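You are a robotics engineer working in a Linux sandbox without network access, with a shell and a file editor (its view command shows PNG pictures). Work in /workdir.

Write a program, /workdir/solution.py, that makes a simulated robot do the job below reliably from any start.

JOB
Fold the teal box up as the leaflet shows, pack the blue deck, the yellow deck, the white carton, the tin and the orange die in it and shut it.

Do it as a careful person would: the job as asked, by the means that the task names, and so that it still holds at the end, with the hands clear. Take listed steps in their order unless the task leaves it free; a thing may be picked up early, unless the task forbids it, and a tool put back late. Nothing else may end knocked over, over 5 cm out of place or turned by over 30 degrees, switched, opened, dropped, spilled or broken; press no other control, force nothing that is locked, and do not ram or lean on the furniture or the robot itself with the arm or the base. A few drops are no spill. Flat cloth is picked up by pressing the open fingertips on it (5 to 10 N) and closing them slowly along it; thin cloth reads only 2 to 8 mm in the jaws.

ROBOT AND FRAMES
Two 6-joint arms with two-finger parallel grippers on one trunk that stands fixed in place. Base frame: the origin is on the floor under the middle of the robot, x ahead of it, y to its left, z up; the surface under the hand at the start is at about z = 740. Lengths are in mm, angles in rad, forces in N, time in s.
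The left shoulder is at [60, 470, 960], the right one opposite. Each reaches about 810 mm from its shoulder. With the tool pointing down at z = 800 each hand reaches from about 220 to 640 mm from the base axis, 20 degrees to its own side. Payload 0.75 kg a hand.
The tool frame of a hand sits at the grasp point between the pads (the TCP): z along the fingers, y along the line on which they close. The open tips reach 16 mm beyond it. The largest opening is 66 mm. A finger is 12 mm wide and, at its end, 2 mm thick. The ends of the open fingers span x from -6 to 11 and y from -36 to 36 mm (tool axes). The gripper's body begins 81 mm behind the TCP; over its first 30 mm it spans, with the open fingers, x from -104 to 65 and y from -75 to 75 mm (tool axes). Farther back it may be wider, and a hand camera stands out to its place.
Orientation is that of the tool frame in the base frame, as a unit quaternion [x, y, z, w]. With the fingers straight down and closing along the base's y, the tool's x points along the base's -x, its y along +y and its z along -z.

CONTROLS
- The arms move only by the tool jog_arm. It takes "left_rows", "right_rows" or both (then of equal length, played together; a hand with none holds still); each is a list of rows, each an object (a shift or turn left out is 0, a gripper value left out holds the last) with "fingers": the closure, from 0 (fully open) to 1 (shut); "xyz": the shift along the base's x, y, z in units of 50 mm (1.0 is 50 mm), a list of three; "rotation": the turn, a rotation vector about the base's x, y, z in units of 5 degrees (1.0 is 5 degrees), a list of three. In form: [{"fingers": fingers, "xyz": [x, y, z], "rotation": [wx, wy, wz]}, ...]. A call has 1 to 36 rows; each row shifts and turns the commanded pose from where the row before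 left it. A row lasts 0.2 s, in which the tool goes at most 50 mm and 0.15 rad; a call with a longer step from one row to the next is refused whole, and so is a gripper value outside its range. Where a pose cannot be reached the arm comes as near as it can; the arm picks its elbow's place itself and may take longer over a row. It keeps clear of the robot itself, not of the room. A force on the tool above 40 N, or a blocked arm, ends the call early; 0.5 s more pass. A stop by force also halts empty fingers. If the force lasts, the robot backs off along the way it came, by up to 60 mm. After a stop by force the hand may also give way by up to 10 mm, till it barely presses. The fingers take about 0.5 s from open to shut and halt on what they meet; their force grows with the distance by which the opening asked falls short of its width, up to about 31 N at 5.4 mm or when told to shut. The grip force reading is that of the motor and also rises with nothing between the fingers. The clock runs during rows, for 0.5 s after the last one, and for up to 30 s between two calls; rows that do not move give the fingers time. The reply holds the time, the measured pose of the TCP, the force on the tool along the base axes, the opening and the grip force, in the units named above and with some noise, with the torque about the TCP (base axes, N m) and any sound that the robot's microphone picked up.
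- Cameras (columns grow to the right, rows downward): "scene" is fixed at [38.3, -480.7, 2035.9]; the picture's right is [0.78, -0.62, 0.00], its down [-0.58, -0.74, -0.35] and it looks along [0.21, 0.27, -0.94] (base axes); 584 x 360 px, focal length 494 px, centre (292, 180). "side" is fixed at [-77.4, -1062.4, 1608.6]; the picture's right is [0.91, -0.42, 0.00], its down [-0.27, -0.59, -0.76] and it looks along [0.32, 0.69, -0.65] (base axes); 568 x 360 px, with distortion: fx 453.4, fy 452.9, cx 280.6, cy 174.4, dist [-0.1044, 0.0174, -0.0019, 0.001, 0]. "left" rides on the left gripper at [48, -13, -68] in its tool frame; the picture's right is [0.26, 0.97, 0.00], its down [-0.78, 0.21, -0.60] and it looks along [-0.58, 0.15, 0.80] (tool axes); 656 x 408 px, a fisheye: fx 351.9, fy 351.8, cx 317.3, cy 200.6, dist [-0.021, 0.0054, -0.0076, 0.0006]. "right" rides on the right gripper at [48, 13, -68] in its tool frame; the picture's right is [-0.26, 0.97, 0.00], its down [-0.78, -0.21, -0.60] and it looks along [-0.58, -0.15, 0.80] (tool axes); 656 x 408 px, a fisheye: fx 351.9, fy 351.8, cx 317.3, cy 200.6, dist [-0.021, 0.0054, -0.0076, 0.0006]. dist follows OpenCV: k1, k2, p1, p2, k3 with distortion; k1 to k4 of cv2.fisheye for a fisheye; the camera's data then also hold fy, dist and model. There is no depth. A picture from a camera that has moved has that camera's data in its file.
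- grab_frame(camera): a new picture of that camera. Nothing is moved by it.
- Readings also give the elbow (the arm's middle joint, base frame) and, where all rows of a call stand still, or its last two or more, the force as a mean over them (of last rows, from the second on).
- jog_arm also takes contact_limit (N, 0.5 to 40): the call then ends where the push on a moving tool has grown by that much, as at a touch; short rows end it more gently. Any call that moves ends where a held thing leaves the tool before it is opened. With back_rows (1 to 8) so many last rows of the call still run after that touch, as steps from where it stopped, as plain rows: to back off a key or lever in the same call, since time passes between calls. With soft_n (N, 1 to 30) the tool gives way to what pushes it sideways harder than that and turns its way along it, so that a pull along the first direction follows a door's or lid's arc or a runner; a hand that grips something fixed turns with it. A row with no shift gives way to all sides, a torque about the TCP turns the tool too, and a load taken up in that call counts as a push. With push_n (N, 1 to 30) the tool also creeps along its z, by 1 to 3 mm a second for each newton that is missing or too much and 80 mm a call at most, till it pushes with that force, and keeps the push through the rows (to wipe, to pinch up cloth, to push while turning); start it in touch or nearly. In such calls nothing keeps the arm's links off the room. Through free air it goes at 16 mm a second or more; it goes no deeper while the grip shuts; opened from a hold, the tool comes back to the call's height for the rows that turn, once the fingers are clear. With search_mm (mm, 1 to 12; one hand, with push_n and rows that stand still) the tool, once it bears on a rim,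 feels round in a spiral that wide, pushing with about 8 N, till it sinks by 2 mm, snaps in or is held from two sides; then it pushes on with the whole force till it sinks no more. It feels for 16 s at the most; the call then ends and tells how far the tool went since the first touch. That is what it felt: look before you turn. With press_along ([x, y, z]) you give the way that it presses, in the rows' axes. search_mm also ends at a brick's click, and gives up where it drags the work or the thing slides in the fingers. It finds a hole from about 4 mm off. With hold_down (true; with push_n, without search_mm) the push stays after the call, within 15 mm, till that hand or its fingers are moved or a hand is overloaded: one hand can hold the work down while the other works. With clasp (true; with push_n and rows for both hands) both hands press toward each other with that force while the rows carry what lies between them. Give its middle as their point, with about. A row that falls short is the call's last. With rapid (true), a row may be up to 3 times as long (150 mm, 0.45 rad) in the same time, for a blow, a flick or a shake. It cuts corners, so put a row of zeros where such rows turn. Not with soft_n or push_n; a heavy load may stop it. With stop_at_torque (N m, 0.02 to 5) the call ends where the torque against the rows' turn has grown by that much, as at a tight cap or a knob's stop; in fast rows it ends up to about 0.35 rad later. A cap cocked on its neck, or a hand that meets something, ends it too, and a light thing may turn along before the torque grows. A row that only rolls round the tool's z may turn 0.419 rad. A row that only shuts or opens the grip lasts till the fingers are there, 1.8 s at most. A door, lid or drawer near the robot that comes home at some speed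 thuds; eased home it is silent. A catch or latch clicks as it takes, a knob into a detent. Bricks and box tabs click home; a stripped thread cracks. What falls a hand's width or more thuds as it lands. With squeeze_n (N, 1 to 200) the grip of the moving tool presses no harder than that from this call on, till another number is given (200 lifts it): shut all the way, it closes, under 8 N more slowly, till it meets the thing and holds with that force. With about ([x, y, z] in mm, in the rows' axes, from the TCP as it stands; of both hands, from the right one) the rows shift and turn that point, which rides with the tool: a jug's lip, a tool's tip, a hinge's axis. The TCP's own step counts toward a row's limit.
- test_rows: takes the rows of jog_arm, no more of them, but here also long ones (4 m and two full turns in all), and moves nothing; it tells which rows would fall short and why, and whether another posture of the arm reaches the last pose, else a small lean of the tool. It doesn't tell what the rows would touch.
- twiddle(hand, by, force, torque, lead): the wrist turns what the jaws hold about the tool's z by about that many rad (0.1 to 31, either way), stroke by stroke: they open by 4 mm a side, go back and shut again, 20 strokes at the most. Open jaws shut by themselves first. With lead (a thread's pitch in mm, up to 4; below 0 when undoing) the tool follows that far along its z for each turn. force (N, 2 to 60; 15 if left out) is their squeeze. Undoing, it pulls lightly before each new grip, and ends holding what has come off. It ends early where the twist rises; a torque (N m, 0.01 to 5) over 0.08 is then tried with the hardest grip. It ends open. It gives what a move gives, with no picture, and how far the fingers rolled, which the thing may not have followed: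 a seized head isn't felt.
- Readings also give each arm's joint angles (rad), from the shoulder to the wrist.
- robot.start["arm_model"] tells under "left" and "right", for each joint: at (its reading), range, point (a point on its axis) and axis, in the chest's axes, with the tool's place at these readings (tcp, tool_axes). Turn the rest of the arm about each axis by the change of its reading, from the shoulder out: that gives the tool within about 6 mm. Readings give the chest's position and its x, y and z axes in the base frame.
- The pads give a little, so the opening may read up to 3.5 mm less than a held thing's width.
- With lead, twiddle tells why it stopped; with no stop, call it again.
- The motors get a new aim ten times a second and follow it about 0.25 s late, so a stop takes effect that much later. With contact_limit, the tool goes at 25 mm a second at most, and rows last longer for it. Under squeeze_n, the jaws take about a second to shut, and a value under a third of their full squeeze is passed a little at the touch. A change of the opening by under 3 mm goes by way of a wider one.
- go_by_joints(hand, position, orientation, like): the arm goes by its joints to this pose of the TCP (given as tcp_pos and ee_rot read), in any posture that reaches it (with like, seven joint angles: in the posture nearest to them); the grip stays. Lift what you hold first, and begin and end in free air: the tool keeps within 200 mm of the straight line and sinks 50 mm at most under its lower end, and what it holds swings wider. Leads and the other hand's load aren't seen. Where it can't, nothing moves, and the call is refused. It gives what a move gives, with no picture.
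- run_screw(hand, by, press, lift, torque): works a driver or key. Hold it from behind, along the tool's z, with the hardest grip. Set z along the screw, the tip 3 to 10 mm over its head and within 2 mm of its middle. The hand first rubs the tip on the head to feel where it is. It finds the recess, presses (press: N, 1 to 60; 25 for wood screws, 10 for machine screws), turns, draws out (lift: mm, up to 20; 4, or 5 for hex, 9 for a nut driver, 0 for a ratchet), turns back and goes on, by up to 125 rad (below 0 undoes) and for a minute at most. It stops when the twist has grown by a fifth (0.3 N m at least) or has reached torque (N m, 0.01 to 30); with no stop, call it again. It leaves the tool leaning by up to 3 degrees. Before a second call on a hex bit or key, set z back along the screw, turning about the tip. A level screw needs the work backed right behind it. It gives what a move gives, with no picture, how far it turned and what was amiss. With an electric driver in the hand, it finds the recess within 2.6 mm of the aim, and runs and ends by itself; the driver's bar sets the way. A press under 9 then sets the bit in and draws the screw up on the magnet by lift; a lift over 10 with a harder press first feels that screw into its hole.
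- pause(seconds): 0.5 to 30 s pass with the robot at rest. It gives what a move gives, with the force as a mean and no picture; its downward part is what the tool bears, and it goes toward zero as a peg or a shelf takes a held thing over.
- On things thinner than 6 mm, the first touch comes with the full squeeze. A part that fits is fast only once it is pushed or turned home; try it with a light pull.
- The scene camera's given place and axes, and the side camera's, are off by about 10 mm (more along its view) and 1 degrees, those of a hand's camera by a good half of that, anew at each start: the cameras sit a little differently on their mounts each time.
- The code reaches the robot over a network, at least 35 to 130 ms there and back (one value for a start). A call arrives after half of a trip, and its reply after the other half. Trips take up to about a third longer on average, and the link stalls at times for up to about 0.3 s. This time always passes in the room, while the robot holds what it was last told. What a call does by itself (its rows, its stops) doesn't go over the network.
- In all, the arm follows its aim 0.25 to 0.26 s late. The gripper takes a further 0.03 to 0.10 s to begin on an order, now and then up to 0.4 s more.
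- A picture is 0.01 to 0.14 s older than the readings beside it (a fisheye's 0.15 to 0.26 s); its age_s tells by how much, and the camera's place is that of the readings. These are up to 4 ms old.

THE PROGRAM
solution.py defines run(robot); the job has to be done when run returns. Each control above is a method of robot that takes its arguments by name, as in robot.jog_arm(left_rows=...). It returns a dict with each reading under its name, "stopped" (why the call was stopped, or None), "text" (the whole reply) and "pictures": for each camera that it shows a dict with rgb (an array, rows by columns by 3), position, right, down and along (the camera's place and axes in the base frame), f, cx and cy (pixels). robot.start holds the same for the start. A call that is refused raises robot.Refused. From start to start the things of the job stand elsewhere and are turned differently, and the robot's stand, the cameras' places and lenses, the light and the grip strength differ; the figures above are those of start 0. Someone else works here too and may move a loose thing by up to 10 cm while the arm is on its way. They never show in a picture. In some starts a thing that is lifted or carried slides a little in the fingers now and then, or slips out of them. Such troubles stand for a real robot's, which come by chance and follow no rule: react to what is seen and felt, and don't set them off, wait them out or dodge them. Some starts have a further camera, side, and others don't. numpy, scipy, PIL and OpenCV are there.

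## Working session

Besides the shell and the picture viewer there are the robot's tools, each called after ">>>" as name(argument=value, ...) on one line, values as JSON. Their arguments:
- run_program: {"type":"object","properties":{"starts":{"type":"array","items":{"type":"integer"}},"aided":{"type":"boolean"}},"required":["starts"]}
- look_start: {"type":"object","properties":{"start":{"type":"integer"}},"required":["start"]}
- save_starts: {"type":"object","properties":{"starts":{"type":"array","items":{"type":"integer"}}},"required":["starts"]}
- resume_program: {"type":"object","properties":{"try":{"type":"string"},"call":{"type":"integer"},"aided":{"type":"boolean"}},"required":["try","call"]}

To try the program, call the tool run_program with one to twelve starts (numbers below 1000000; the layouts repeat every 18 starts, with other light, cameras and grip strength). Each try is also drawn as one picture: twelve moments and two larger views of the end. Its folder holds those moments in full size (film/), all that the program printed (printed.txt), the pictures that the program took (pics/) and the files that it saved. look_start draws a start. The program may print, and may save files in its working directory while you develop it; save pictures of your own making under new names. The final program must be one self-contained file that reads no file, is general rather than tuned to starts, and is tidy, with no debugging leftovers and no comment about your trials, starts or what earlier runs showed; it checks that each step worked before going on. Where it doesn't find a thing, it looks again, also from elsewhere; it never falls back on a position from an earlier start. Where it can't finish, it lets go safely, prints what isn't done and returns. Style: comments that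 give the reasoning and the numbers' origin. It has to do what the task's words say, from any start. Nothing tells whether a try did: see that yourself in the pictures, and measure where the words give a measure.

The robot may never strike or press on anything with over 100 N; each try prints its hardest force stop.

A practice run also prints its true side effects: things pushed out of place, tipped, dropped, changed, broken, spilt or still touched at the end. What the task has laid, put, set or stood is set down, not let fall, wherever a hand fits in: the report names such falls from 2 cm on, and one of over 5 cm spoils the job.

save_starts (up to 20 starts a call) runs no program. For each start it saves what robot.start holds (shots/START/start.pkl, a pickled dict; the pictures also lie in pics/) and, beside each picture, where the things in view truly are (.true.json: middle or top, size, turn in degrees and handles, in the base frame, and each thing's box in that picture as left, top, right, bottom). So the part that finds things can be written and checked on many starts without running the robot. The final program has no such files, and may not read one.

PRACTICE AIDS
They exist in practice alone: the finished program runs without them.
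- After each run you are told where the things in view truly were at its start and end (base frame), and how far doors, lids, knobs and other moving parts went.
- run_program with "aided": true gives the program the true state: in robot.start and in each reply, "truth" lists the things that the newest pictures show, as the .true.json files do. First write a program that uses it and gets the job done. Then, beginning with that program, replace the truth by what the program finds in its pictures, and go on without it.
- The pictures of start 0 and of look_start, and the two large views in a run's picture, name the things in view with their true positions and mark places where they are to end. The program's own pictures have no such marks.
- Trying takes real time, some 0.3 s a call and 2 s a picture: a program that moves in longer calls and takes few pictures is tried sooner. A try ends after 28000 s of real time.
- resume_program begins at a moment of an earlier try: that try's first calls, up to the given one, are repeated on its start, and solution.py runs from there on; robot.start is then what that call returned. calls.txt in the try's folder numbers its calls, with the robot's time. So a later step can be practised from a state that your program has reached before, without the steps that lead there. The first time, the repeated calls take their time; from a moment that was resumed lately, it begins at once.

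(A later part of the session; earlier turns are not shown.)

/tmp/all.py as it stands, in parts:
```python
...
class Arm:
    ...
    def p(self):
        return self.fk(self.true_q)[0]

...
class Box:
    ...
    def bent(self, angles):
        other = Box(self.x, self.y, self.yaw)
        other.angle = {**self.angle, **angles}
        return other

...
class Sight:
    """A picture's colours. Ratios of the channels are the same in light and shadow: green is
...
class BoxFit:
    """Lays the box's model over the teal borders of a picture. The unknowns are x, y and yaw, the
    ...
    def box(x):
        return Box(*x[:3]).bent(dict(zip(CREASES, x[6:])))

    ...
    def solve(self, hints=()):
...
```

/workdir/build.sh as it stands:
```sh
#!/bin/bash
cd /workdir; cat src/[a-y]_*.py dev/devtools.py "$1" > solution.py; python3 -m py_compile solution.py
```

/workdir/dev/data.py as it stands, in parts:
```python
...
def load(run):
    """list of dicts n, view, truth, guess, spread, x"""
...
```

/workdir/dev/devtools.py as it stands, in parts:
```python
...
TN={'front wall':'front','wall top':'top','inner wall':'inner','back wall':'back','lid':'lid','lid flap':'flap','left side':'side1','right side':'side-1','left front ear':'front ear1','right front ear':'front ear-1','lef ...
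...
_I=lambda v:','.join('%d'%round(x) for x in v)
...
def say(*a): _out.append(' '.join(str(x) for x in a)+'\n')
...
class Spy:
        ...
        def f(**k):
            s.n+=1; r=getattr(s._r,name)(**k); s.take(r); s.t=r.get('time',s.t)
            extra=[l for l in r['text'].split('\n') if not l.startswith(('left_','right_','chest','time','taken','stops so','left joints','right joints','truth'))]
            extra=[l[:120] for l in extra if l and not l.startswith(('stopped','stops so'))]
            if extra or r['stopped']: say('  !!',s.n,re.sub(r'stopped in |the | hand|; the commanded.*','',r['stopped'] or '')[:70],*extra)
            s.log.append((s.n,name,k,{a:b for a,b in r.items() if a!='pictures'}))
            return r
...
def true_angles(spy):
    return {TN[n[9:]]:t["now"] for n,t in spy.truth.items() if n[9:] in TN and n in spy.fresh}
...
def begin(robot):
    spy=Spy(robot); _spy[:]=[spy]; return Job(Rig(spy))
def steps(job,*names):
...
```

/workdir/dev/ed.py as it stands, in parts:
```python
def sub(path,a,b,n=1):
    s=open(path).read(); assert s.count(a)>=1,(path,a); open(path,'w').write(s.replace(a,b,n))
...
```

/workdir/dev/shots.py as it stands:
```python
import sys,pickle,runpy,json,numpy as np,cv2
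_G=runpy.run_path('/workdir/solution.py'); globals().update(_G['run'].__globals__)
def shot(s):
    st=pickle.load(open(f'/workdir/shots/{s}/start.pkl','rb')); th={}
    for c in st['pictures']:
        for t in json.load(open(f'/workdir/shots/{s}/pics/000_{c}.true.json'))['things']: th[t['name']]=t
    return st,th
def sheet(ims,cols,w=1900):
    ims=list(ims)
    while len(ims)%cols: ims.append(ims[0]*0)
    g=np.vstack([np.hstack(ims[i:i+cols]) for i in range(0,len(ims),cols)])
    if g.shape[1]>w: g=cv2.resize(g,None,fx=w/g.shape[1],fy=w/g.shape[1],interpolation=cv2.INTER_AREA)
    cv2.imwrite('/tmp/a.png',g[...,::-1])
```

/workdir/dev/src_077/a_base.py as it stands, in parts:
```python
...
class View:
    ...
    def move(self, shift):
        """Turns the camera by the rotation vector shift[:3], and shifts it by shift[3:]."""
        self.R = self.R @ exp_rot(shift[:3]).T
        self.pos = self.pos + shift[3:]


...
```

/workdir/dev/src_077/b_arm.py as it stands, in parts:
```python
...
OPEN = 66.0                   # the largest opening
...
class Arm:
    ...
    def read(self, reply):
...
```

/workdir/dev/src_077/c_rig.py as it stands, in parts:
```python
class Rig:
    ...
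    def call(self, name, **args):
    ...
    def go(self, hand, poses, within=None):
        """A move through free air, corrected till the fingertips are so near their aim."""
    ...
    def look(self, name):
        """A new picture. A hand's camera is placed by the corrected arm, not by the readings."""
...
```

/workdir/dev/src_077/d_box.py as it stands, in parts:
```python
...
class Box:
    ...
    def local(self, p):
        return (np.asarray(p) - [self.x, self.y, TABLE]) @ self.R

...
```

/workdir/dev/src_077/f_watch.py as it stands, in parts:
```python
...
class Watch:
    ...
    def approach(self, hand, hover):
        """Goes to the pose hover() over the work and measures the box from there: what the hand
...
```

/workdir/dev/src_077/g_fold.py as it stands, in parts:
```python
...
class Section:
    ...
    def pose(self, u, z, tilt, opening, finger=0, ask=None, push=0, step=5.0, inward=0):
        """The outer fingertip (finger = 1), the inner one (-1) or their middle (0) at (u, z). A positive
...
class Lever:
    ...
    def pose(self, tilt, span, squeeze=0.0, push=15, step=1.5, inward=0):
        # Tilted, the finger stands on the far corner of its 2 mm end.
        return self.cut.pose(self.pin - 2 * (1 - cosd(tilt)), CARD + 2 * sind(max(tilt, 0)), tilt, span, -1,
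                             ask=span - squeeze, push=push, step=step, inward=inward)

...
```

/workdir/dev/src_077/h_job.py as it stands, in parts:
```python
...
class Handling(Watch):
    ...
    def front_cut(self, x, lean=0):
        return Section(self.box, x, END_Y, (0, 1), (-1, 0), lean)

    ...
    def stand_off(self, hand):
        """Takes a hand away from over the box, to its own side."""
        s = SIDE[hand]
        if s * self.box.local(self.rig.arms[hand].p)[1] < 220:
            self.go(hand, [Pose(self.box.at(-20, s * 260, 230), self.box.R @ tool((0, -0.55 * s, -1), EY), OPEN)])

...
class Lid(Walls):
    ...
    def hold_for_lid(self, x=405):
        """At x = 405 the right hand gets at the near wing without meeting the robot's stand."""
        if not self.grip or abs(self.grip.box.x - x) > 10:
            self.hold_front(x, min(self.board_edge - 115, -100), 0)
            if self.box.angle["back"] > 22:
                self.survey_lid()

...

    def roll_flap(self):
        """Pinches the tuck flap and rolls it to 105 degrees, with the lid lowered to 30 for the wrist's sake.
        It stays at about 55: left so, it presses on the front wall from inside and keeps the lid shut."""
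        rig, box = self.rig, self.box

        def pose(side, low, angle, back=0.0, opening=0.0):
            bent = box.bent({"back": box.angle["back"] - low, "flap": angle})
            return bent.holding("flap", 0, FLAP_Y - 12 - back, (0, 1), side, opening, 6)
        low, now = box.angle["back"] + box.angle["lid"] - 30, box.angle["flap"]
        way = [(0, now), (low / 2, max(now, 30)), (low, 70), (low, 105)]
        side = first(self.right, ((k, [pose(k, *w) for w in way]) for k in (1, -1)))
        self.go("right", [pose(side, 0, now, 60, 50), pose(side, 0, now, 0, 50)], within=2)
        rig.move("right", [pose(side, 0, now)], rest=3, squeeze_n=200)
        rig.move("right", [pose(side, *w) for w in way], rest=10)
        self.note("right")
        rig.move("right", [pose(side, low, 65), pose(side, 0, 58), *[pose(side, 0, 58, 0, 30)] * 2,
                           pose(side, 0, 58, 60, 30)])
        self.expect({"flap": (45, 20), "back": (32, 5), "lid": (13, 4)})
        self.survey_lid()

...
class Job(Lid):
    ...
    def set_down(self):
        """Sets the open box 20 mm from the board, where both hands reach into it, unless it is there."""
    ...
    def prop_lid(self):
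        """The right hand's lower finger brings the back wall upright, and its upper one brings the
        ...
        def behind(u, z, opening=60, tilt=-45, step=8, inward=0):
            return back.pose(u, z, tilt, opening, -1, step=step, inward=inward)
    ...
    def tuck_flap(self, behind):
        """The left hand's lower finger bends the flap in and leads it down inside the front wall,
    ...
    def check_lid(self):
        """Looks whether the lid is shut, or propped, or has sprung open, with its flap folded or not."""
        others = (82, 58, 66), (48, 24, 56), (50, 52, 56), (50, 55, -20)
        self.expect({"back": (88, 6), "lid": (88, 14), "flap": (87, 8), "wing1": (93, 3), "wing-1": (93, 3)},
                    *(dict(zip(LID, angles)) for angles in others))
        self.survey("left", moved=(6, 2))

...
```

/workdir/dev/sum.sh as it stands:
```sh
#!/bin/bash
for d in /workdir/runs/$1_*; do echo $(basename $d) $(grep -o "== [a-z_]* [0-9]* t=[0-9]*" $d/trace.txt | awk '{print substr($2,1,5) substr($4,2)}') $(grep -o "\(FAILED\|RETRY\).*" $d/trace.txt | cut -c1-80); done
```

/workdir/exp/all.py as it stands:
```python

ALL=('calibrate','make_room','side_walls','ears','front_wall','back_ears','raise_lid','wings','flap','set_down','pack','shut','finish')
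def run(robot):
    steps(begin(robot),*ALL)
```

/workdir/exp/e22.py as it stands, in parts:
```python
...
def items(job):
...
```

```bash
cd /workdir; for r in 072 073 074 075 076; do dev/sum.sh $r; done | cut -c1-230; python3 - <<'E'
import pickle,glob,sys,numpy as np
exec(open('/workdir/dev/data.py').read()) if False else None
E
cat dev/data.py | head -30
```

```text
072_start10 RETRY the right arm can't reach [ 523. -302. 855.] RETRY the right arm can't reach [ 283. -293. 1272.] RETRY the right arm can't reach [ 283. -293. 1272.] FAILED the right arm can't reach [ 283. -293. 1272.]
073_start100 calib=54 make_=54 side_=351 ears=516 front=628 back_=698 raise=751 wings=885 flap=915 set_d=929 pack=1052 shut=1124 finis=1135
073_start122 calib=54 make_=54 side_=329 ears=482 front=608 back_=679 raise=736 wings=877 flap=905 set_d=920 pack=1032 shut=1103 finis=1116
073_start131 calib=54 make_=78 side_=317 ears=462 front=579 back_=649 raise=702 wings=844 flap=873 set_d=887 pack=1049 RETRY the left arm can't reach [401. -63. 758.] RETRY the left arm can't reach [329. -74. 768.] RETRY the left 
073_start19 calib=52 make_=52 side_=413 ears=563 front=676 back_=749 raise=803 wings=955 flap=985 set_d=1000 pack=1117 shut=1188 finis=1200
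073_start205 calib=55 make_=55 side_=350 ears=505 front=625 back_=708 raise=764 wings=969 flap=1000 set_d=1015 pack=1128 shut=1201 finis=1214
073_start24 calib=53 make_=53 side_=336 ears=487 front=604 back_=677 raise=731 wings=881 flap=910 set_d=925 pack=1036 shut=1105 finis=1116
073_start33 calib=53 make_=53 side_=296 ears=446 front=561 back_=633 raise=686 wings=833 flap=863 set_d=877 pack=1006 shut=1077 finis=1089
073_start36 calib=54 make_=76 side_=397 ears=562 front=672 back_=744 raise=796 wings=936 flap=967 set_d=982 pack=1119 shut=1262 finis=1272
073_start47 calib=54 make_=54 side_=348 ears=495 front=603 back_=674 raise=727 wings=875 flap=905 set_d=920 pack=1068 shut=1135 finis=1146
073_start52 calib=55 make_=55 side_=333 ears=490 front=615 back_=695 raise=752 wings=965 flap=997 set_d=1012 pack=1161 shut=1235 finis=1246
073_start58 calib=54 make_=54 side_=348 ears=495 front=607 back_=680 raise=733 wings=871 flap=903 set_d=917 pack=1086 shut=1156 finis=1167
073_start71 calib=55 make_=55 side_=328 ears=482 front=599 back_=672 raise=729 wings=870 flap=901 set_d=915 pack=1037 shut=1109 finis=1121
074_start180 calib=53 make_=53 side_=312 ears=462 front=584 back_=654 raise=710 wings=876 flap=905 set_d=920 pack=1064 shut=1142 finis=1153
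074_start218 calib=54 make_=54 side_=331 ears=484 front=594 back_=667 raise=722 wings=861 flap=892 set_d=907 RETRY the white carton is not in its place in the box RETRY the white carton is not in its place in the box RETRY the whi
074_start23 calib=56 make_=83 side_=368 ears=549 front=671 back_=744 raise=806 wings=953 flap=984 set_d=999 pack=1121 shut=1202 finis=1253
074_start260 calib=56 make_=56 side_=318 ears=488 front=597 back_=671 raise=725 wings=875 flap=905 set_d=920 pack=1036 shut=1110 finis=1120
074_start309 calib=55 make_=55 side_=322 ears=475 front=578 back_=652 raise=705 wings=843 flap=872 set_d=888 pack=995 shut=1068 finis=1079
074_start333 calib=55 make_=55 side_=340 ears=493 front=604 back_=680 raise=733 wings=877 flap=907 set_d=922 pack=1044 shut=1281 finis=1292
074_start401 calib=55 make_=82 side_=350 ears=538 front=652 back_=727 raise=780 wings=987 flap=1016 set_d=1032 pack=1174 RETRY the lid would not stay shut RETRY the lid would not stay shut RETRY the lid would not stay shut FAILED 
074_start444 calib=56 make_=56 side_=280 ears=458 front=579 back_=655 raise=716 wings=887 flap=917 set_d=932 pack=1052 shut=1133 finis=1144
074_start553 calib=57 make_=57 side_=388 ears=541 front=642 back_=719 raise=772 wings=927 flap=957 set_d=972 pack=1089 shut=1162 finis=1173
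074_start610 calib=55 make_=55 side_=406 ears=557 front=672 back_=742 raise=794 wings=943 flap=974 set_d=989 pack=1111 shut=1191 finis=1202
074_start721 calib=55 make_=55 side_=359 ears=513 front=629 back_=703 raise=758 wings=941 flap=975 set_d=989 pack=1132 shut=1208 finis=1220
074_start816 calib=55 make_=55 side_=419 ears=566 front=683 back_=752 raise=806 wings=984 flap=1014 set_d=1028 pack=1134 shut=1208 finis=1219
075_start1002 calib=58 make_=58 side_=363 ears=520 front=641 back_=717 raise=771 wings=915 flap=946 set_d=960 pack=1083 shut=1172 finis=1188
075_start1022 calib=59 make_=59 side_=359 ears=510 front=623 back_=692 raise=745 wings=889 flap=918 set_d=933 pack=1068 shut=1153 finis=1169
075_start131 calib=59 make_=85 side_=422 ears=579 front=691 back_=764 raise=816 wings=963 flap=993 set_d=1007 pack=1154 shut=1238 finis=1333
075_start218 calib=58 make_=58 side_=331 ears=480 front=596 back_=671 raise=725 wings=864 flap=891 set_d=907 pack=1029 shut=1114 finis=1129
075_start23 calib=60 make_=87 side_=412 ears=565 front=690 back_=764 raise=822 wings=967 flap=997 set_d=1012 pack=1188 shut=1275 finis=1337 RETRY the left arm can't reach [400. -66. 808.]
075_start333 calib=59 make_=59 side_=330 ears=480 front=586 back_=655 raise=708 wings=853 flap=883 set_d=899 pack=1017 shut=1101 finis=1117
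075_start401 calib=59 make_=87 side_=369 ears=558 RETRY the right hand can't reach its work RETRY the box can't be seen well RETRY the box can't be seen well FAILED the box can't be seen well
075_start900 calib=56 make_=56 side_=307 ears=485 front=608 back_=688 raise=742 wings=880 flap=909 set_d=924 pack=1042 shut=1128 finis=1144
075_start919 calib=58 make_=58 side_=322 ears=524 front=643 back_=718 raise=772 wings=920 flap=950 set_d=964 pack=1088 shut=1172 finis=1188
075_start939 calib=58 make_=58 side_=325 ears=472 front=583 back_=658 raise=712 wings=894 flap=925 set_d=940 pack=1039 shut=1116 finis=1131
075_start960 calib=61 make_=61 side_=378 ears=530 front=653 back_=727 raise=782 wings=962 flap=992 set_d=1020 RETRY the blue deck can't be found RETRY the blue deck can't be found RETRY the blue deck can't be found FAILED the blue
075_start979 calib=58 make_=58 side_=404 ears=561 front=672 back_=743 raise=795 wings=936 flap=966 set_d=980 pack=1082 shut=1167 finis=1185
076_start1086 calib=56 make_=56 side_=347 ears=495 front=618 back_=689 raise=741 wings=950 flap=980 set_d=994 pack=1100 shut=1180 finis=1195
076_start1097 calib=58 make_=58 side_=331 ears=495 front=608 back_=683 raise=736 wings=921 flap=950 set_d=965 pack=1099 shut=1192 finis=1207
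076_start1100 calib=59 make_=59 side_=362 ears=520 front=646 back_=723 raise=781 wings=958 flap=989 set_d=1004 pack=1141 shut=1227 finis=1242
076_start1103 calib=57 make_=84 side_=355 ears=509 front=614 back_=683 raise=742 wings=952 flap=984 set_d=999 pack=1113 shut=1207 finis=1287
076_start1113 calib=55 make_=55 side_=295 ears=473 front=588 back_=661 raise=716 wings=897 flap=925 set_d=940 pack=1066 shut=1154 finis=1171
076_start1130 calib=55 make_=55 side_=301 ears=468 front=585 back_=663 raise=719 wings=929 flap=959 set_d=973 pack=1094 shut=1174 finis=1189
076_start1150 calib=59 make_=59 side_=314 ears=470 front=593 back_=669 raise=725 wings=903 flap=931 set_d=946 pack=1062 shut=1150 finis=1165
076_start1162 calib=56 make_=56 side_=416 ears=572 front=699 back_=777 raise=831 wings=1019 flap=1049 set_d=1063 pack=1214 shut=1298 finis=1313
076_start1174 calib=56 make_=56 side_=427 ears=582 front=693 back_=764 raise=817 wings=996 flap=1027 set_d=1041 pack=1159 shut=1244 finis=1258
076_start1188 calib=54 make_=54 side_=377 ears=529 front=645 back_=718 raise=771 wings=945 flap=975 set_d=991 pack=1112 shut=1199 finis=1215
076_start1215 calib=54 make_=54 side_=313 ears=501 front=615 back_=690 raise=743 wings=921 flap=979 set_d=994 pack=1119 shut=1205 finis=1220
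076_start1236 calib=55 make_=55 side_=325 ears=476 front=583 back_=654 raise=707 wings=888 flap=918 set_d=932 pack=1057 shut=1148 finis=1164
exec(open('/workdir/dev/shots.py').read())
import glob,os
def load(run):
    """list of dicts n, view, truth, guess, spread, x"""
    run=sorted(glob.glob('/workdir/runs/'+run))[-1]
    log,views=pickle.load(open(run+'/log.pkl','rb'))
    fs=[f for f in sorted(glob.glob(run+'/pics/*.png'),key=lambda f:int(os.path.basename(f).split('_')[0])) if '/000_' not in f]
    for d,f in zip(views,fs[-len(views):]):
        v=View.__new__(View); v.__dict__.update(d['view']); assert v.name in f
        v.rgb=cv2.imread(f)[...,::-1].copy(); d['view']=v
    return views
def bright(v): return (255*(v.rgb/255.)**.7).astype(np.uint8).copy()
def dots(im,uv,c):
    for u in uv: cv2.circle(im,tuple(np.round(u).astype(int).tolist()),1,c,-1)
def label(im,txt):
    im=cv2.resize(im,(656,408)); cv2.putText(im,txt,(4,20),0,.6,(255,255,255),2); return im
def draw(fit,x,txt=''):
    im=bright(fit.view); im[fit.sight.hidden]//=2
    for u in fit.uv.round().astype(int): im[min(u[1],im.shape[0]-1),min(u[0],im.shape[1]-1)]=(255,255,0)
    dots(im,fit.borders(x)[0],(255,0,0)); return label(im,txt)
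def refit(d): return BoxFit(Sight(d['view']),BoxFit.box(d['guess']),d['spread'])
```

```bash
cd /workdir; cat dev/shots.py; ./build.sh exp/all.py; cat > /tmp/g.py <<'E'
exec(open('/workdir/dev/data.py').read())
for run in sorted(glob.glob('/workdir/runs/07[56]_*')):
    try: log,views=pickle.load(open(run+'/log.pkl','rb'))
    except Exception as e: print(e); continue
    out=[]
    for d in views:
        if 'x' not in d: continue
        t=d['truth']
        if 'teal box back wall' not in t and not any(k.endswith('back wall') for k in t): continue
        A={TN[n[9:]]:v['now'] for n,v in t.items() if n[9:] in TN}
        if 'back' not in A or 'lid' not in A: continue
        g=180-A['back']-A['lid']
        if g>60: continue
        b=BoxFit.box(d['x'])
        out.append('%.1f/%.1f(P%d)'%(g,180-b.angle['back']-b.angle['lid'],A.get('flap',-1)))
    print(os.path.basename(run),*out)
E
python3 /tmp/g.py; cp dev/solution_077.py solution.py
```

```text
import sys,pickle,runpy,json,numpy as np,cv2
_G=runpy.run_path('/workdir/solution.py'); globals().update(_G['run'].__globals__)
def shot(s):
    st=pickle.load(open(f'/workdir/shots/{s}/start.pkl','rb')); th={}
    for c in st['pictures']:
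        for t in json.load(open(f'/workdir/shots/{s}/pics/000_{c}.true.json'))['things']: th[t['name']]=t
    return st,th
def sheet(ims,cols,w=1900):
    ims=list(ims)
    while len(ims)%cols: ims.append(ims[0]*0)
    g=np.vstack([np.hstack(ims[i:i+cols]) for i in range(0,len(ims),cols)])
    if g.shape[1]>w: g=cv2.resize(g,None,fx=w/g.shape[1],fy=w/g.shape[1],interpolation=cv2.INTER_AREA)
    cv2.imwrite('/tmp/a.png',g[...,::-1])
075_start1002 40.3/69.0(P55) -0.7/74.1(P86) -0.5/73.6(P86)
075_start1022 39.2/69.0(P55) -1.2/70.2(P89) -1.2/70.8(P89)
075_start131 42.8/73.3(P55) 0.3/62.8(P87) 0.3/75.0(P87)
075_start218 42.1/69.0(P55) -1.6/60.1(P85) -1.6/74.7(P85)
075_start23 46.9/69.0(P55) 2.5/59.6(P90) 2.5/88.7(P90)
075_start333 43.1/68.9(P55) -2.0/73.7(P85) -2.0/72.6(P85)
075_start401
075_start900 39.5/69.0(P56) -0.8/75.0(P86) -0.8/81.4(P86)
075_start919 40.2/69.0(P55) -0.3/81.8(P86) -0.3/83.3(P86)
075_start939 39.2/69.0(P55) -0.7/75.0(P86) -0.7/84.1(P86)
075_start960
075_start979 43.1/69.0(P56) 0.2/71.6(P88) 0.2/72.3(P88)
076_start1086 43.8/49.1(P55) -0.7/69.4(P86) -0.7/69.2(P86)
076_start1097 38.8/69.0(P55) 0.2/72.6(P90) 0.2/92.9(P90)
076_start1100 46.7/46.2(P56) -2.3/61.3(P84) -2.3/61.9(P84)
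076_start1103 43.2/69.0(P55) 0.4/60.9(P87) 0.4/61.3(P87)
076_start1113 40.1/76.4(P55) 3.1/73.4(P88) 3.1/95.7(P88)
076_start1130 39.6/68.9(P55) -0.9/71.1(P89) -0.9/82.2(P89)
076_start1150 40.2/68.9(P56) 0.0/75.0(P86) 0.0/81.7(P86)
076_start1162 43.0/68.9(P55) -1.2/71.4(P89) -1.2/71.0(P89)
076_start1174 41.1/68.9(P56) -0.7/71.0(P86) -0.7/90.1(P86)
076_start1188 40.3/69.0(P55) 0.5/75.0(P90) 0.5/75.0(P90)
076_start1215 37.9/69.0(P60) -0.8/72.6(P86) -0.8/73.7(P86)
076_start1236 40.2/69.0(P55) -0.8/72.6(P86) -0.8/72.6(P86)
```

```bash
cd /workdir; ./build.sh exp/all.py; cat > /tmp/g.py <<'E'
exec(open('/workdir/dev/data.py').read())
from multiprocessing import Pool
def one(run):
    try: views=load(os.path.basename(run))
    except Exception as e: return str(e)
    out=[]
    for d in views:
        if 'x' not in d: continue
        t=d['truth']
        A={TN[n[9:]]:v['now'] for n,v in t.items() if n[9:] in TN}
        if 'back' not in A or 'lid' not in A: continue
        g=180-A['back']-A['lid']
        if g>20: continue
        box=BoxFit.box(d['guess']).bent({"back":88,"lid":88,"flap":87})
        f=BoxFit(Sight(d['view']),box,d['spread']).solve(d['hints'])
        b=f.box(f.x)
        out.append('%.1f/%.1f(B%.0f/%.0f dz%.1f)'%(g,180-b.angle['back']-b.angle['lid'],A['back'],b.angle['back'],f.x[3]))
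    return os.path.basename(run)+' '+' '.join(out)
with Pool(4) as p:
    for l in p.map(one,sorted(glob.glob('/workdir/runs/07[56]_*'))): print(l)
E
nproc; time python3 /tmp/g.py; cp dev/solution_077.py solution.py
```

```text
2Traceback (most recent call last):
  File "/tmp/g.py", line 20, in <module>
    for l in p.map(one,sorted(glob.glob('/workdir/runs/07[56]_*'))): print(l)
             ~~~~~^^^^^^^^^^^^^^^^^^^^^^^^^^^^^^^^^^^^^^^^^^^^^^^^^
    return self._map_async(func, iterable, mapstar, chunksize).get()
           ~~~~~~~~~~~~~~~~~~~~~~~~~~~~~~~~~~~~~~~~~~~~~~~~~~~~~~~^^
    raise self._value
    put(task)
    ~~~^^^^^^
    self._send_bytes(_ForkingPickler.dumps(obj))
                     ~~~~~~~~~~~~~~~~~~~~~^^^^^
    cls(buf, protocol).dump(obj)
    ~~~~~~~~~~~~~~~~~~~~~~~^^^^^
_pickle.PicklingError: Can't pickle <function one at 0x7f2d1d1272e0>: import of module '<run_path>' failed

real	0m0.426s
user	0m0.563s
sys	0m0.040s
```

```bash
cd /workdir; ./build.sh exp/all.py; sed -i '/^with Pool/,$d' /tmp/g.py; echo "for r in sorted(glob.glob('/workdir/runs/07[56]_*')): print(one(r))" >> /tmp/g.py; time python3 /tmp/g.py; cp dev/solution_077.py solution.py
```

```text
075_start1002 -0.7/-0.4(B87/89 dz-2.8) -0.5/-0.1(B87/90 dz-1.7)
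075_start1022 -1.2/0.1(B90/93 dz-1.8) -1.2/0.3(B90/94 dz-0.2)
075_start131 0.3/0.2(B88/89 dz-1.9) 0.3/0.1(B88/90 dz-1.0)
075_start218 -1.6/-0.4(B88/90 dz-2.7) -1.6/-0.4(B88/90 dz-2.1)
075_start23 2.5/1.7(B89/91 dz-0.3) 2.5/1.8(B89/90 dz-0.1)
075_start333 -2.0/0.2(B87/89 dz-1.3) -2.0/0.0(B87/90 dz-1.0)
075_start401 
075_start900 -0.8/-0.4(B88/90 dz-1.9) -0.8/-0.5(B88/91 dz-1.1)
075_start919 -0.3/-0.1(B88/91 dz-2.3) -0.3/-0.2(B88/91 dz-1.9)
075_start939 -0.7/-0.2(B88/89 dz-2.9) -0.7/-0.4(B88/89 dz-2.7)
075_start960 
075_start979 0.2/0.2(B88/92 dz-0.8) 0.2/0.2(B88/92 dz-0.6)
076_start1086 -0.7/0.7(B87/90 dz-0.3) -0.7/0.5(B87/91 dz-0.1)
076_start1097 0.2/0.2(B90/92 dz-2.3) 0.2/0.2(B90/93 dz-1.9)
076_start1100 -2.3/-0.3(B87/88 dz-3.7) -2.3/-0.4(B87/89 dz-2.4)
076_start1103 0.4/0.2(B88/89 dz-2.3) 0.4/0.1(B88/89 dz-1.6)
076_start1113 3.1/1.8(B87/90 dz-0.2) 3.1/2.0(B87/91 dz-0.3)
076_start1130 -0.9/-0.1(B90/92 dz-1.4) -0.9/-0.2(B90/93 dz-1.1)
076_start1150 0.0/-0.1(B87/89 dz-2.0) 0.0/-0.0(B87/88 dz-1.9)
076_start1162 -1.2/0.2(B90/92 dz-0.8) -1.2/0.1(B90/93 dz-0.7)
076_start1174 -0.7/0.0(B88/91 dz-1.5) -0.7/0.0(B88/91 dz-1.2)
076_start1188 0.5/-0.2(B90/92 dz-1.7) 0.5/-0.2(B90/93 dz-1.6)
076_start1215 -0.8/0.4(B88/90 dz-1.0) -0.8/0.3(B88/90 dz-0.7)
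076_start1236 -0.8/-0.7(B88/89 dz-2.8) -0.8/-0.3(B88/90 dz-1.3)
real	1m25.253s
user	1m24.226s
sys	0m0.411s
```

```bash
cd /workdir; cat > exp/press.py <<'E'

def tr(job,tag):
    job.rig.look('left'); A=true_angles(job.rig.robot)
    say('   >>>',tag,'g=%.1f B%.1f L%.1f P%.1f'%(180-A.get('back',0)-A.get('lid',0),A.get('back',0),A.get('lid',0),A.get('flap',0)))
    return 180-A.get('back',0)-A.get('lid',0)
def press(job,tag,u,z,push,hold,slow,opening):
    front = job.front_cut(-30, 8)
    way = [front.pose(u-4, 120, -10, 0, step=30), front.pose(u-4, 88, -10, 0, step=10), front.pose(u, z, -10, 0, push=push, step=3)]
    job.go('left', way[:2], within=3)
    job.rig.move('left', way[2:3], rest=3, contact_limit=16)
    say('   tip',_I(front.local(job.left.p)))
    tr(job,tag+' down')
    for _ in range(hold): job.rig.call('pause',seconds=30)
    job.rig.move('left', ([front.pose(u, 62, -10, 0, step=1)] if slow else [])+[front.pose(u, 110, -10, opening, step=15)], rest=10)
    return tr(job,tag+' up')
def more_flap(job):
    top=(105,122,136)[int(job.rig.robot.start['left_tcp_pos'][0]*10)%3]
    say('TOP',top)
    job.hold_for_lid(); job.roll_flap(top)
def exp(job):
    job.set_down(); behind=job.prop_lid()
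    job.approach("left", lambda: job.front_cut(-30, 8).pose(70, 120, -50, OPEN, step=15))
    job.tuck_flap(behind); tr(job,'tucked')
    job.rig.move("right", [behind(-25, 90), behind(60, 170, tilt=-35, step=20)], rest=5)
    job.check_lid(); g=tr(job,'free'); say('seen gape %.1f'%job.gape)
    job.rig.call('pause',seconds=30); g=tr(job,'30s')
    job.stand_off('right')
    for v in (('old',-18,46,10,0,0,OPEN),('new',-36,46,6,0,1,0),('fast',-36,46,6,0,0,0),('old',-18,46,10,0,0,OPEN),('long',-36,46,6,3,1,0)):
        if g>12.5: break
        g=press(job,*v)
    job.rig.call('pause',seconds=30); g=tr(job,'30s')
    job.check_lid(); say('seen gape %.1f'%job.gape)
def run(robot):
    steps(begin(robot),'calibrate','make_room','side_walls','ears','front_wall','back_ears','raise_lid','wings',more_flap,'set_down','pack',exp)
E
python3 - <<'E'
exec(open('/workdir/dev/ed.py').read())
sub(J,"def roll_flap(self):","def roll_flap(self, top=105):")
sub(J,"(low, 70), (low, 105)]","(low, 70), (low, top)]")
E
./build.sh exp/press.py
```

```text
(no output)
```

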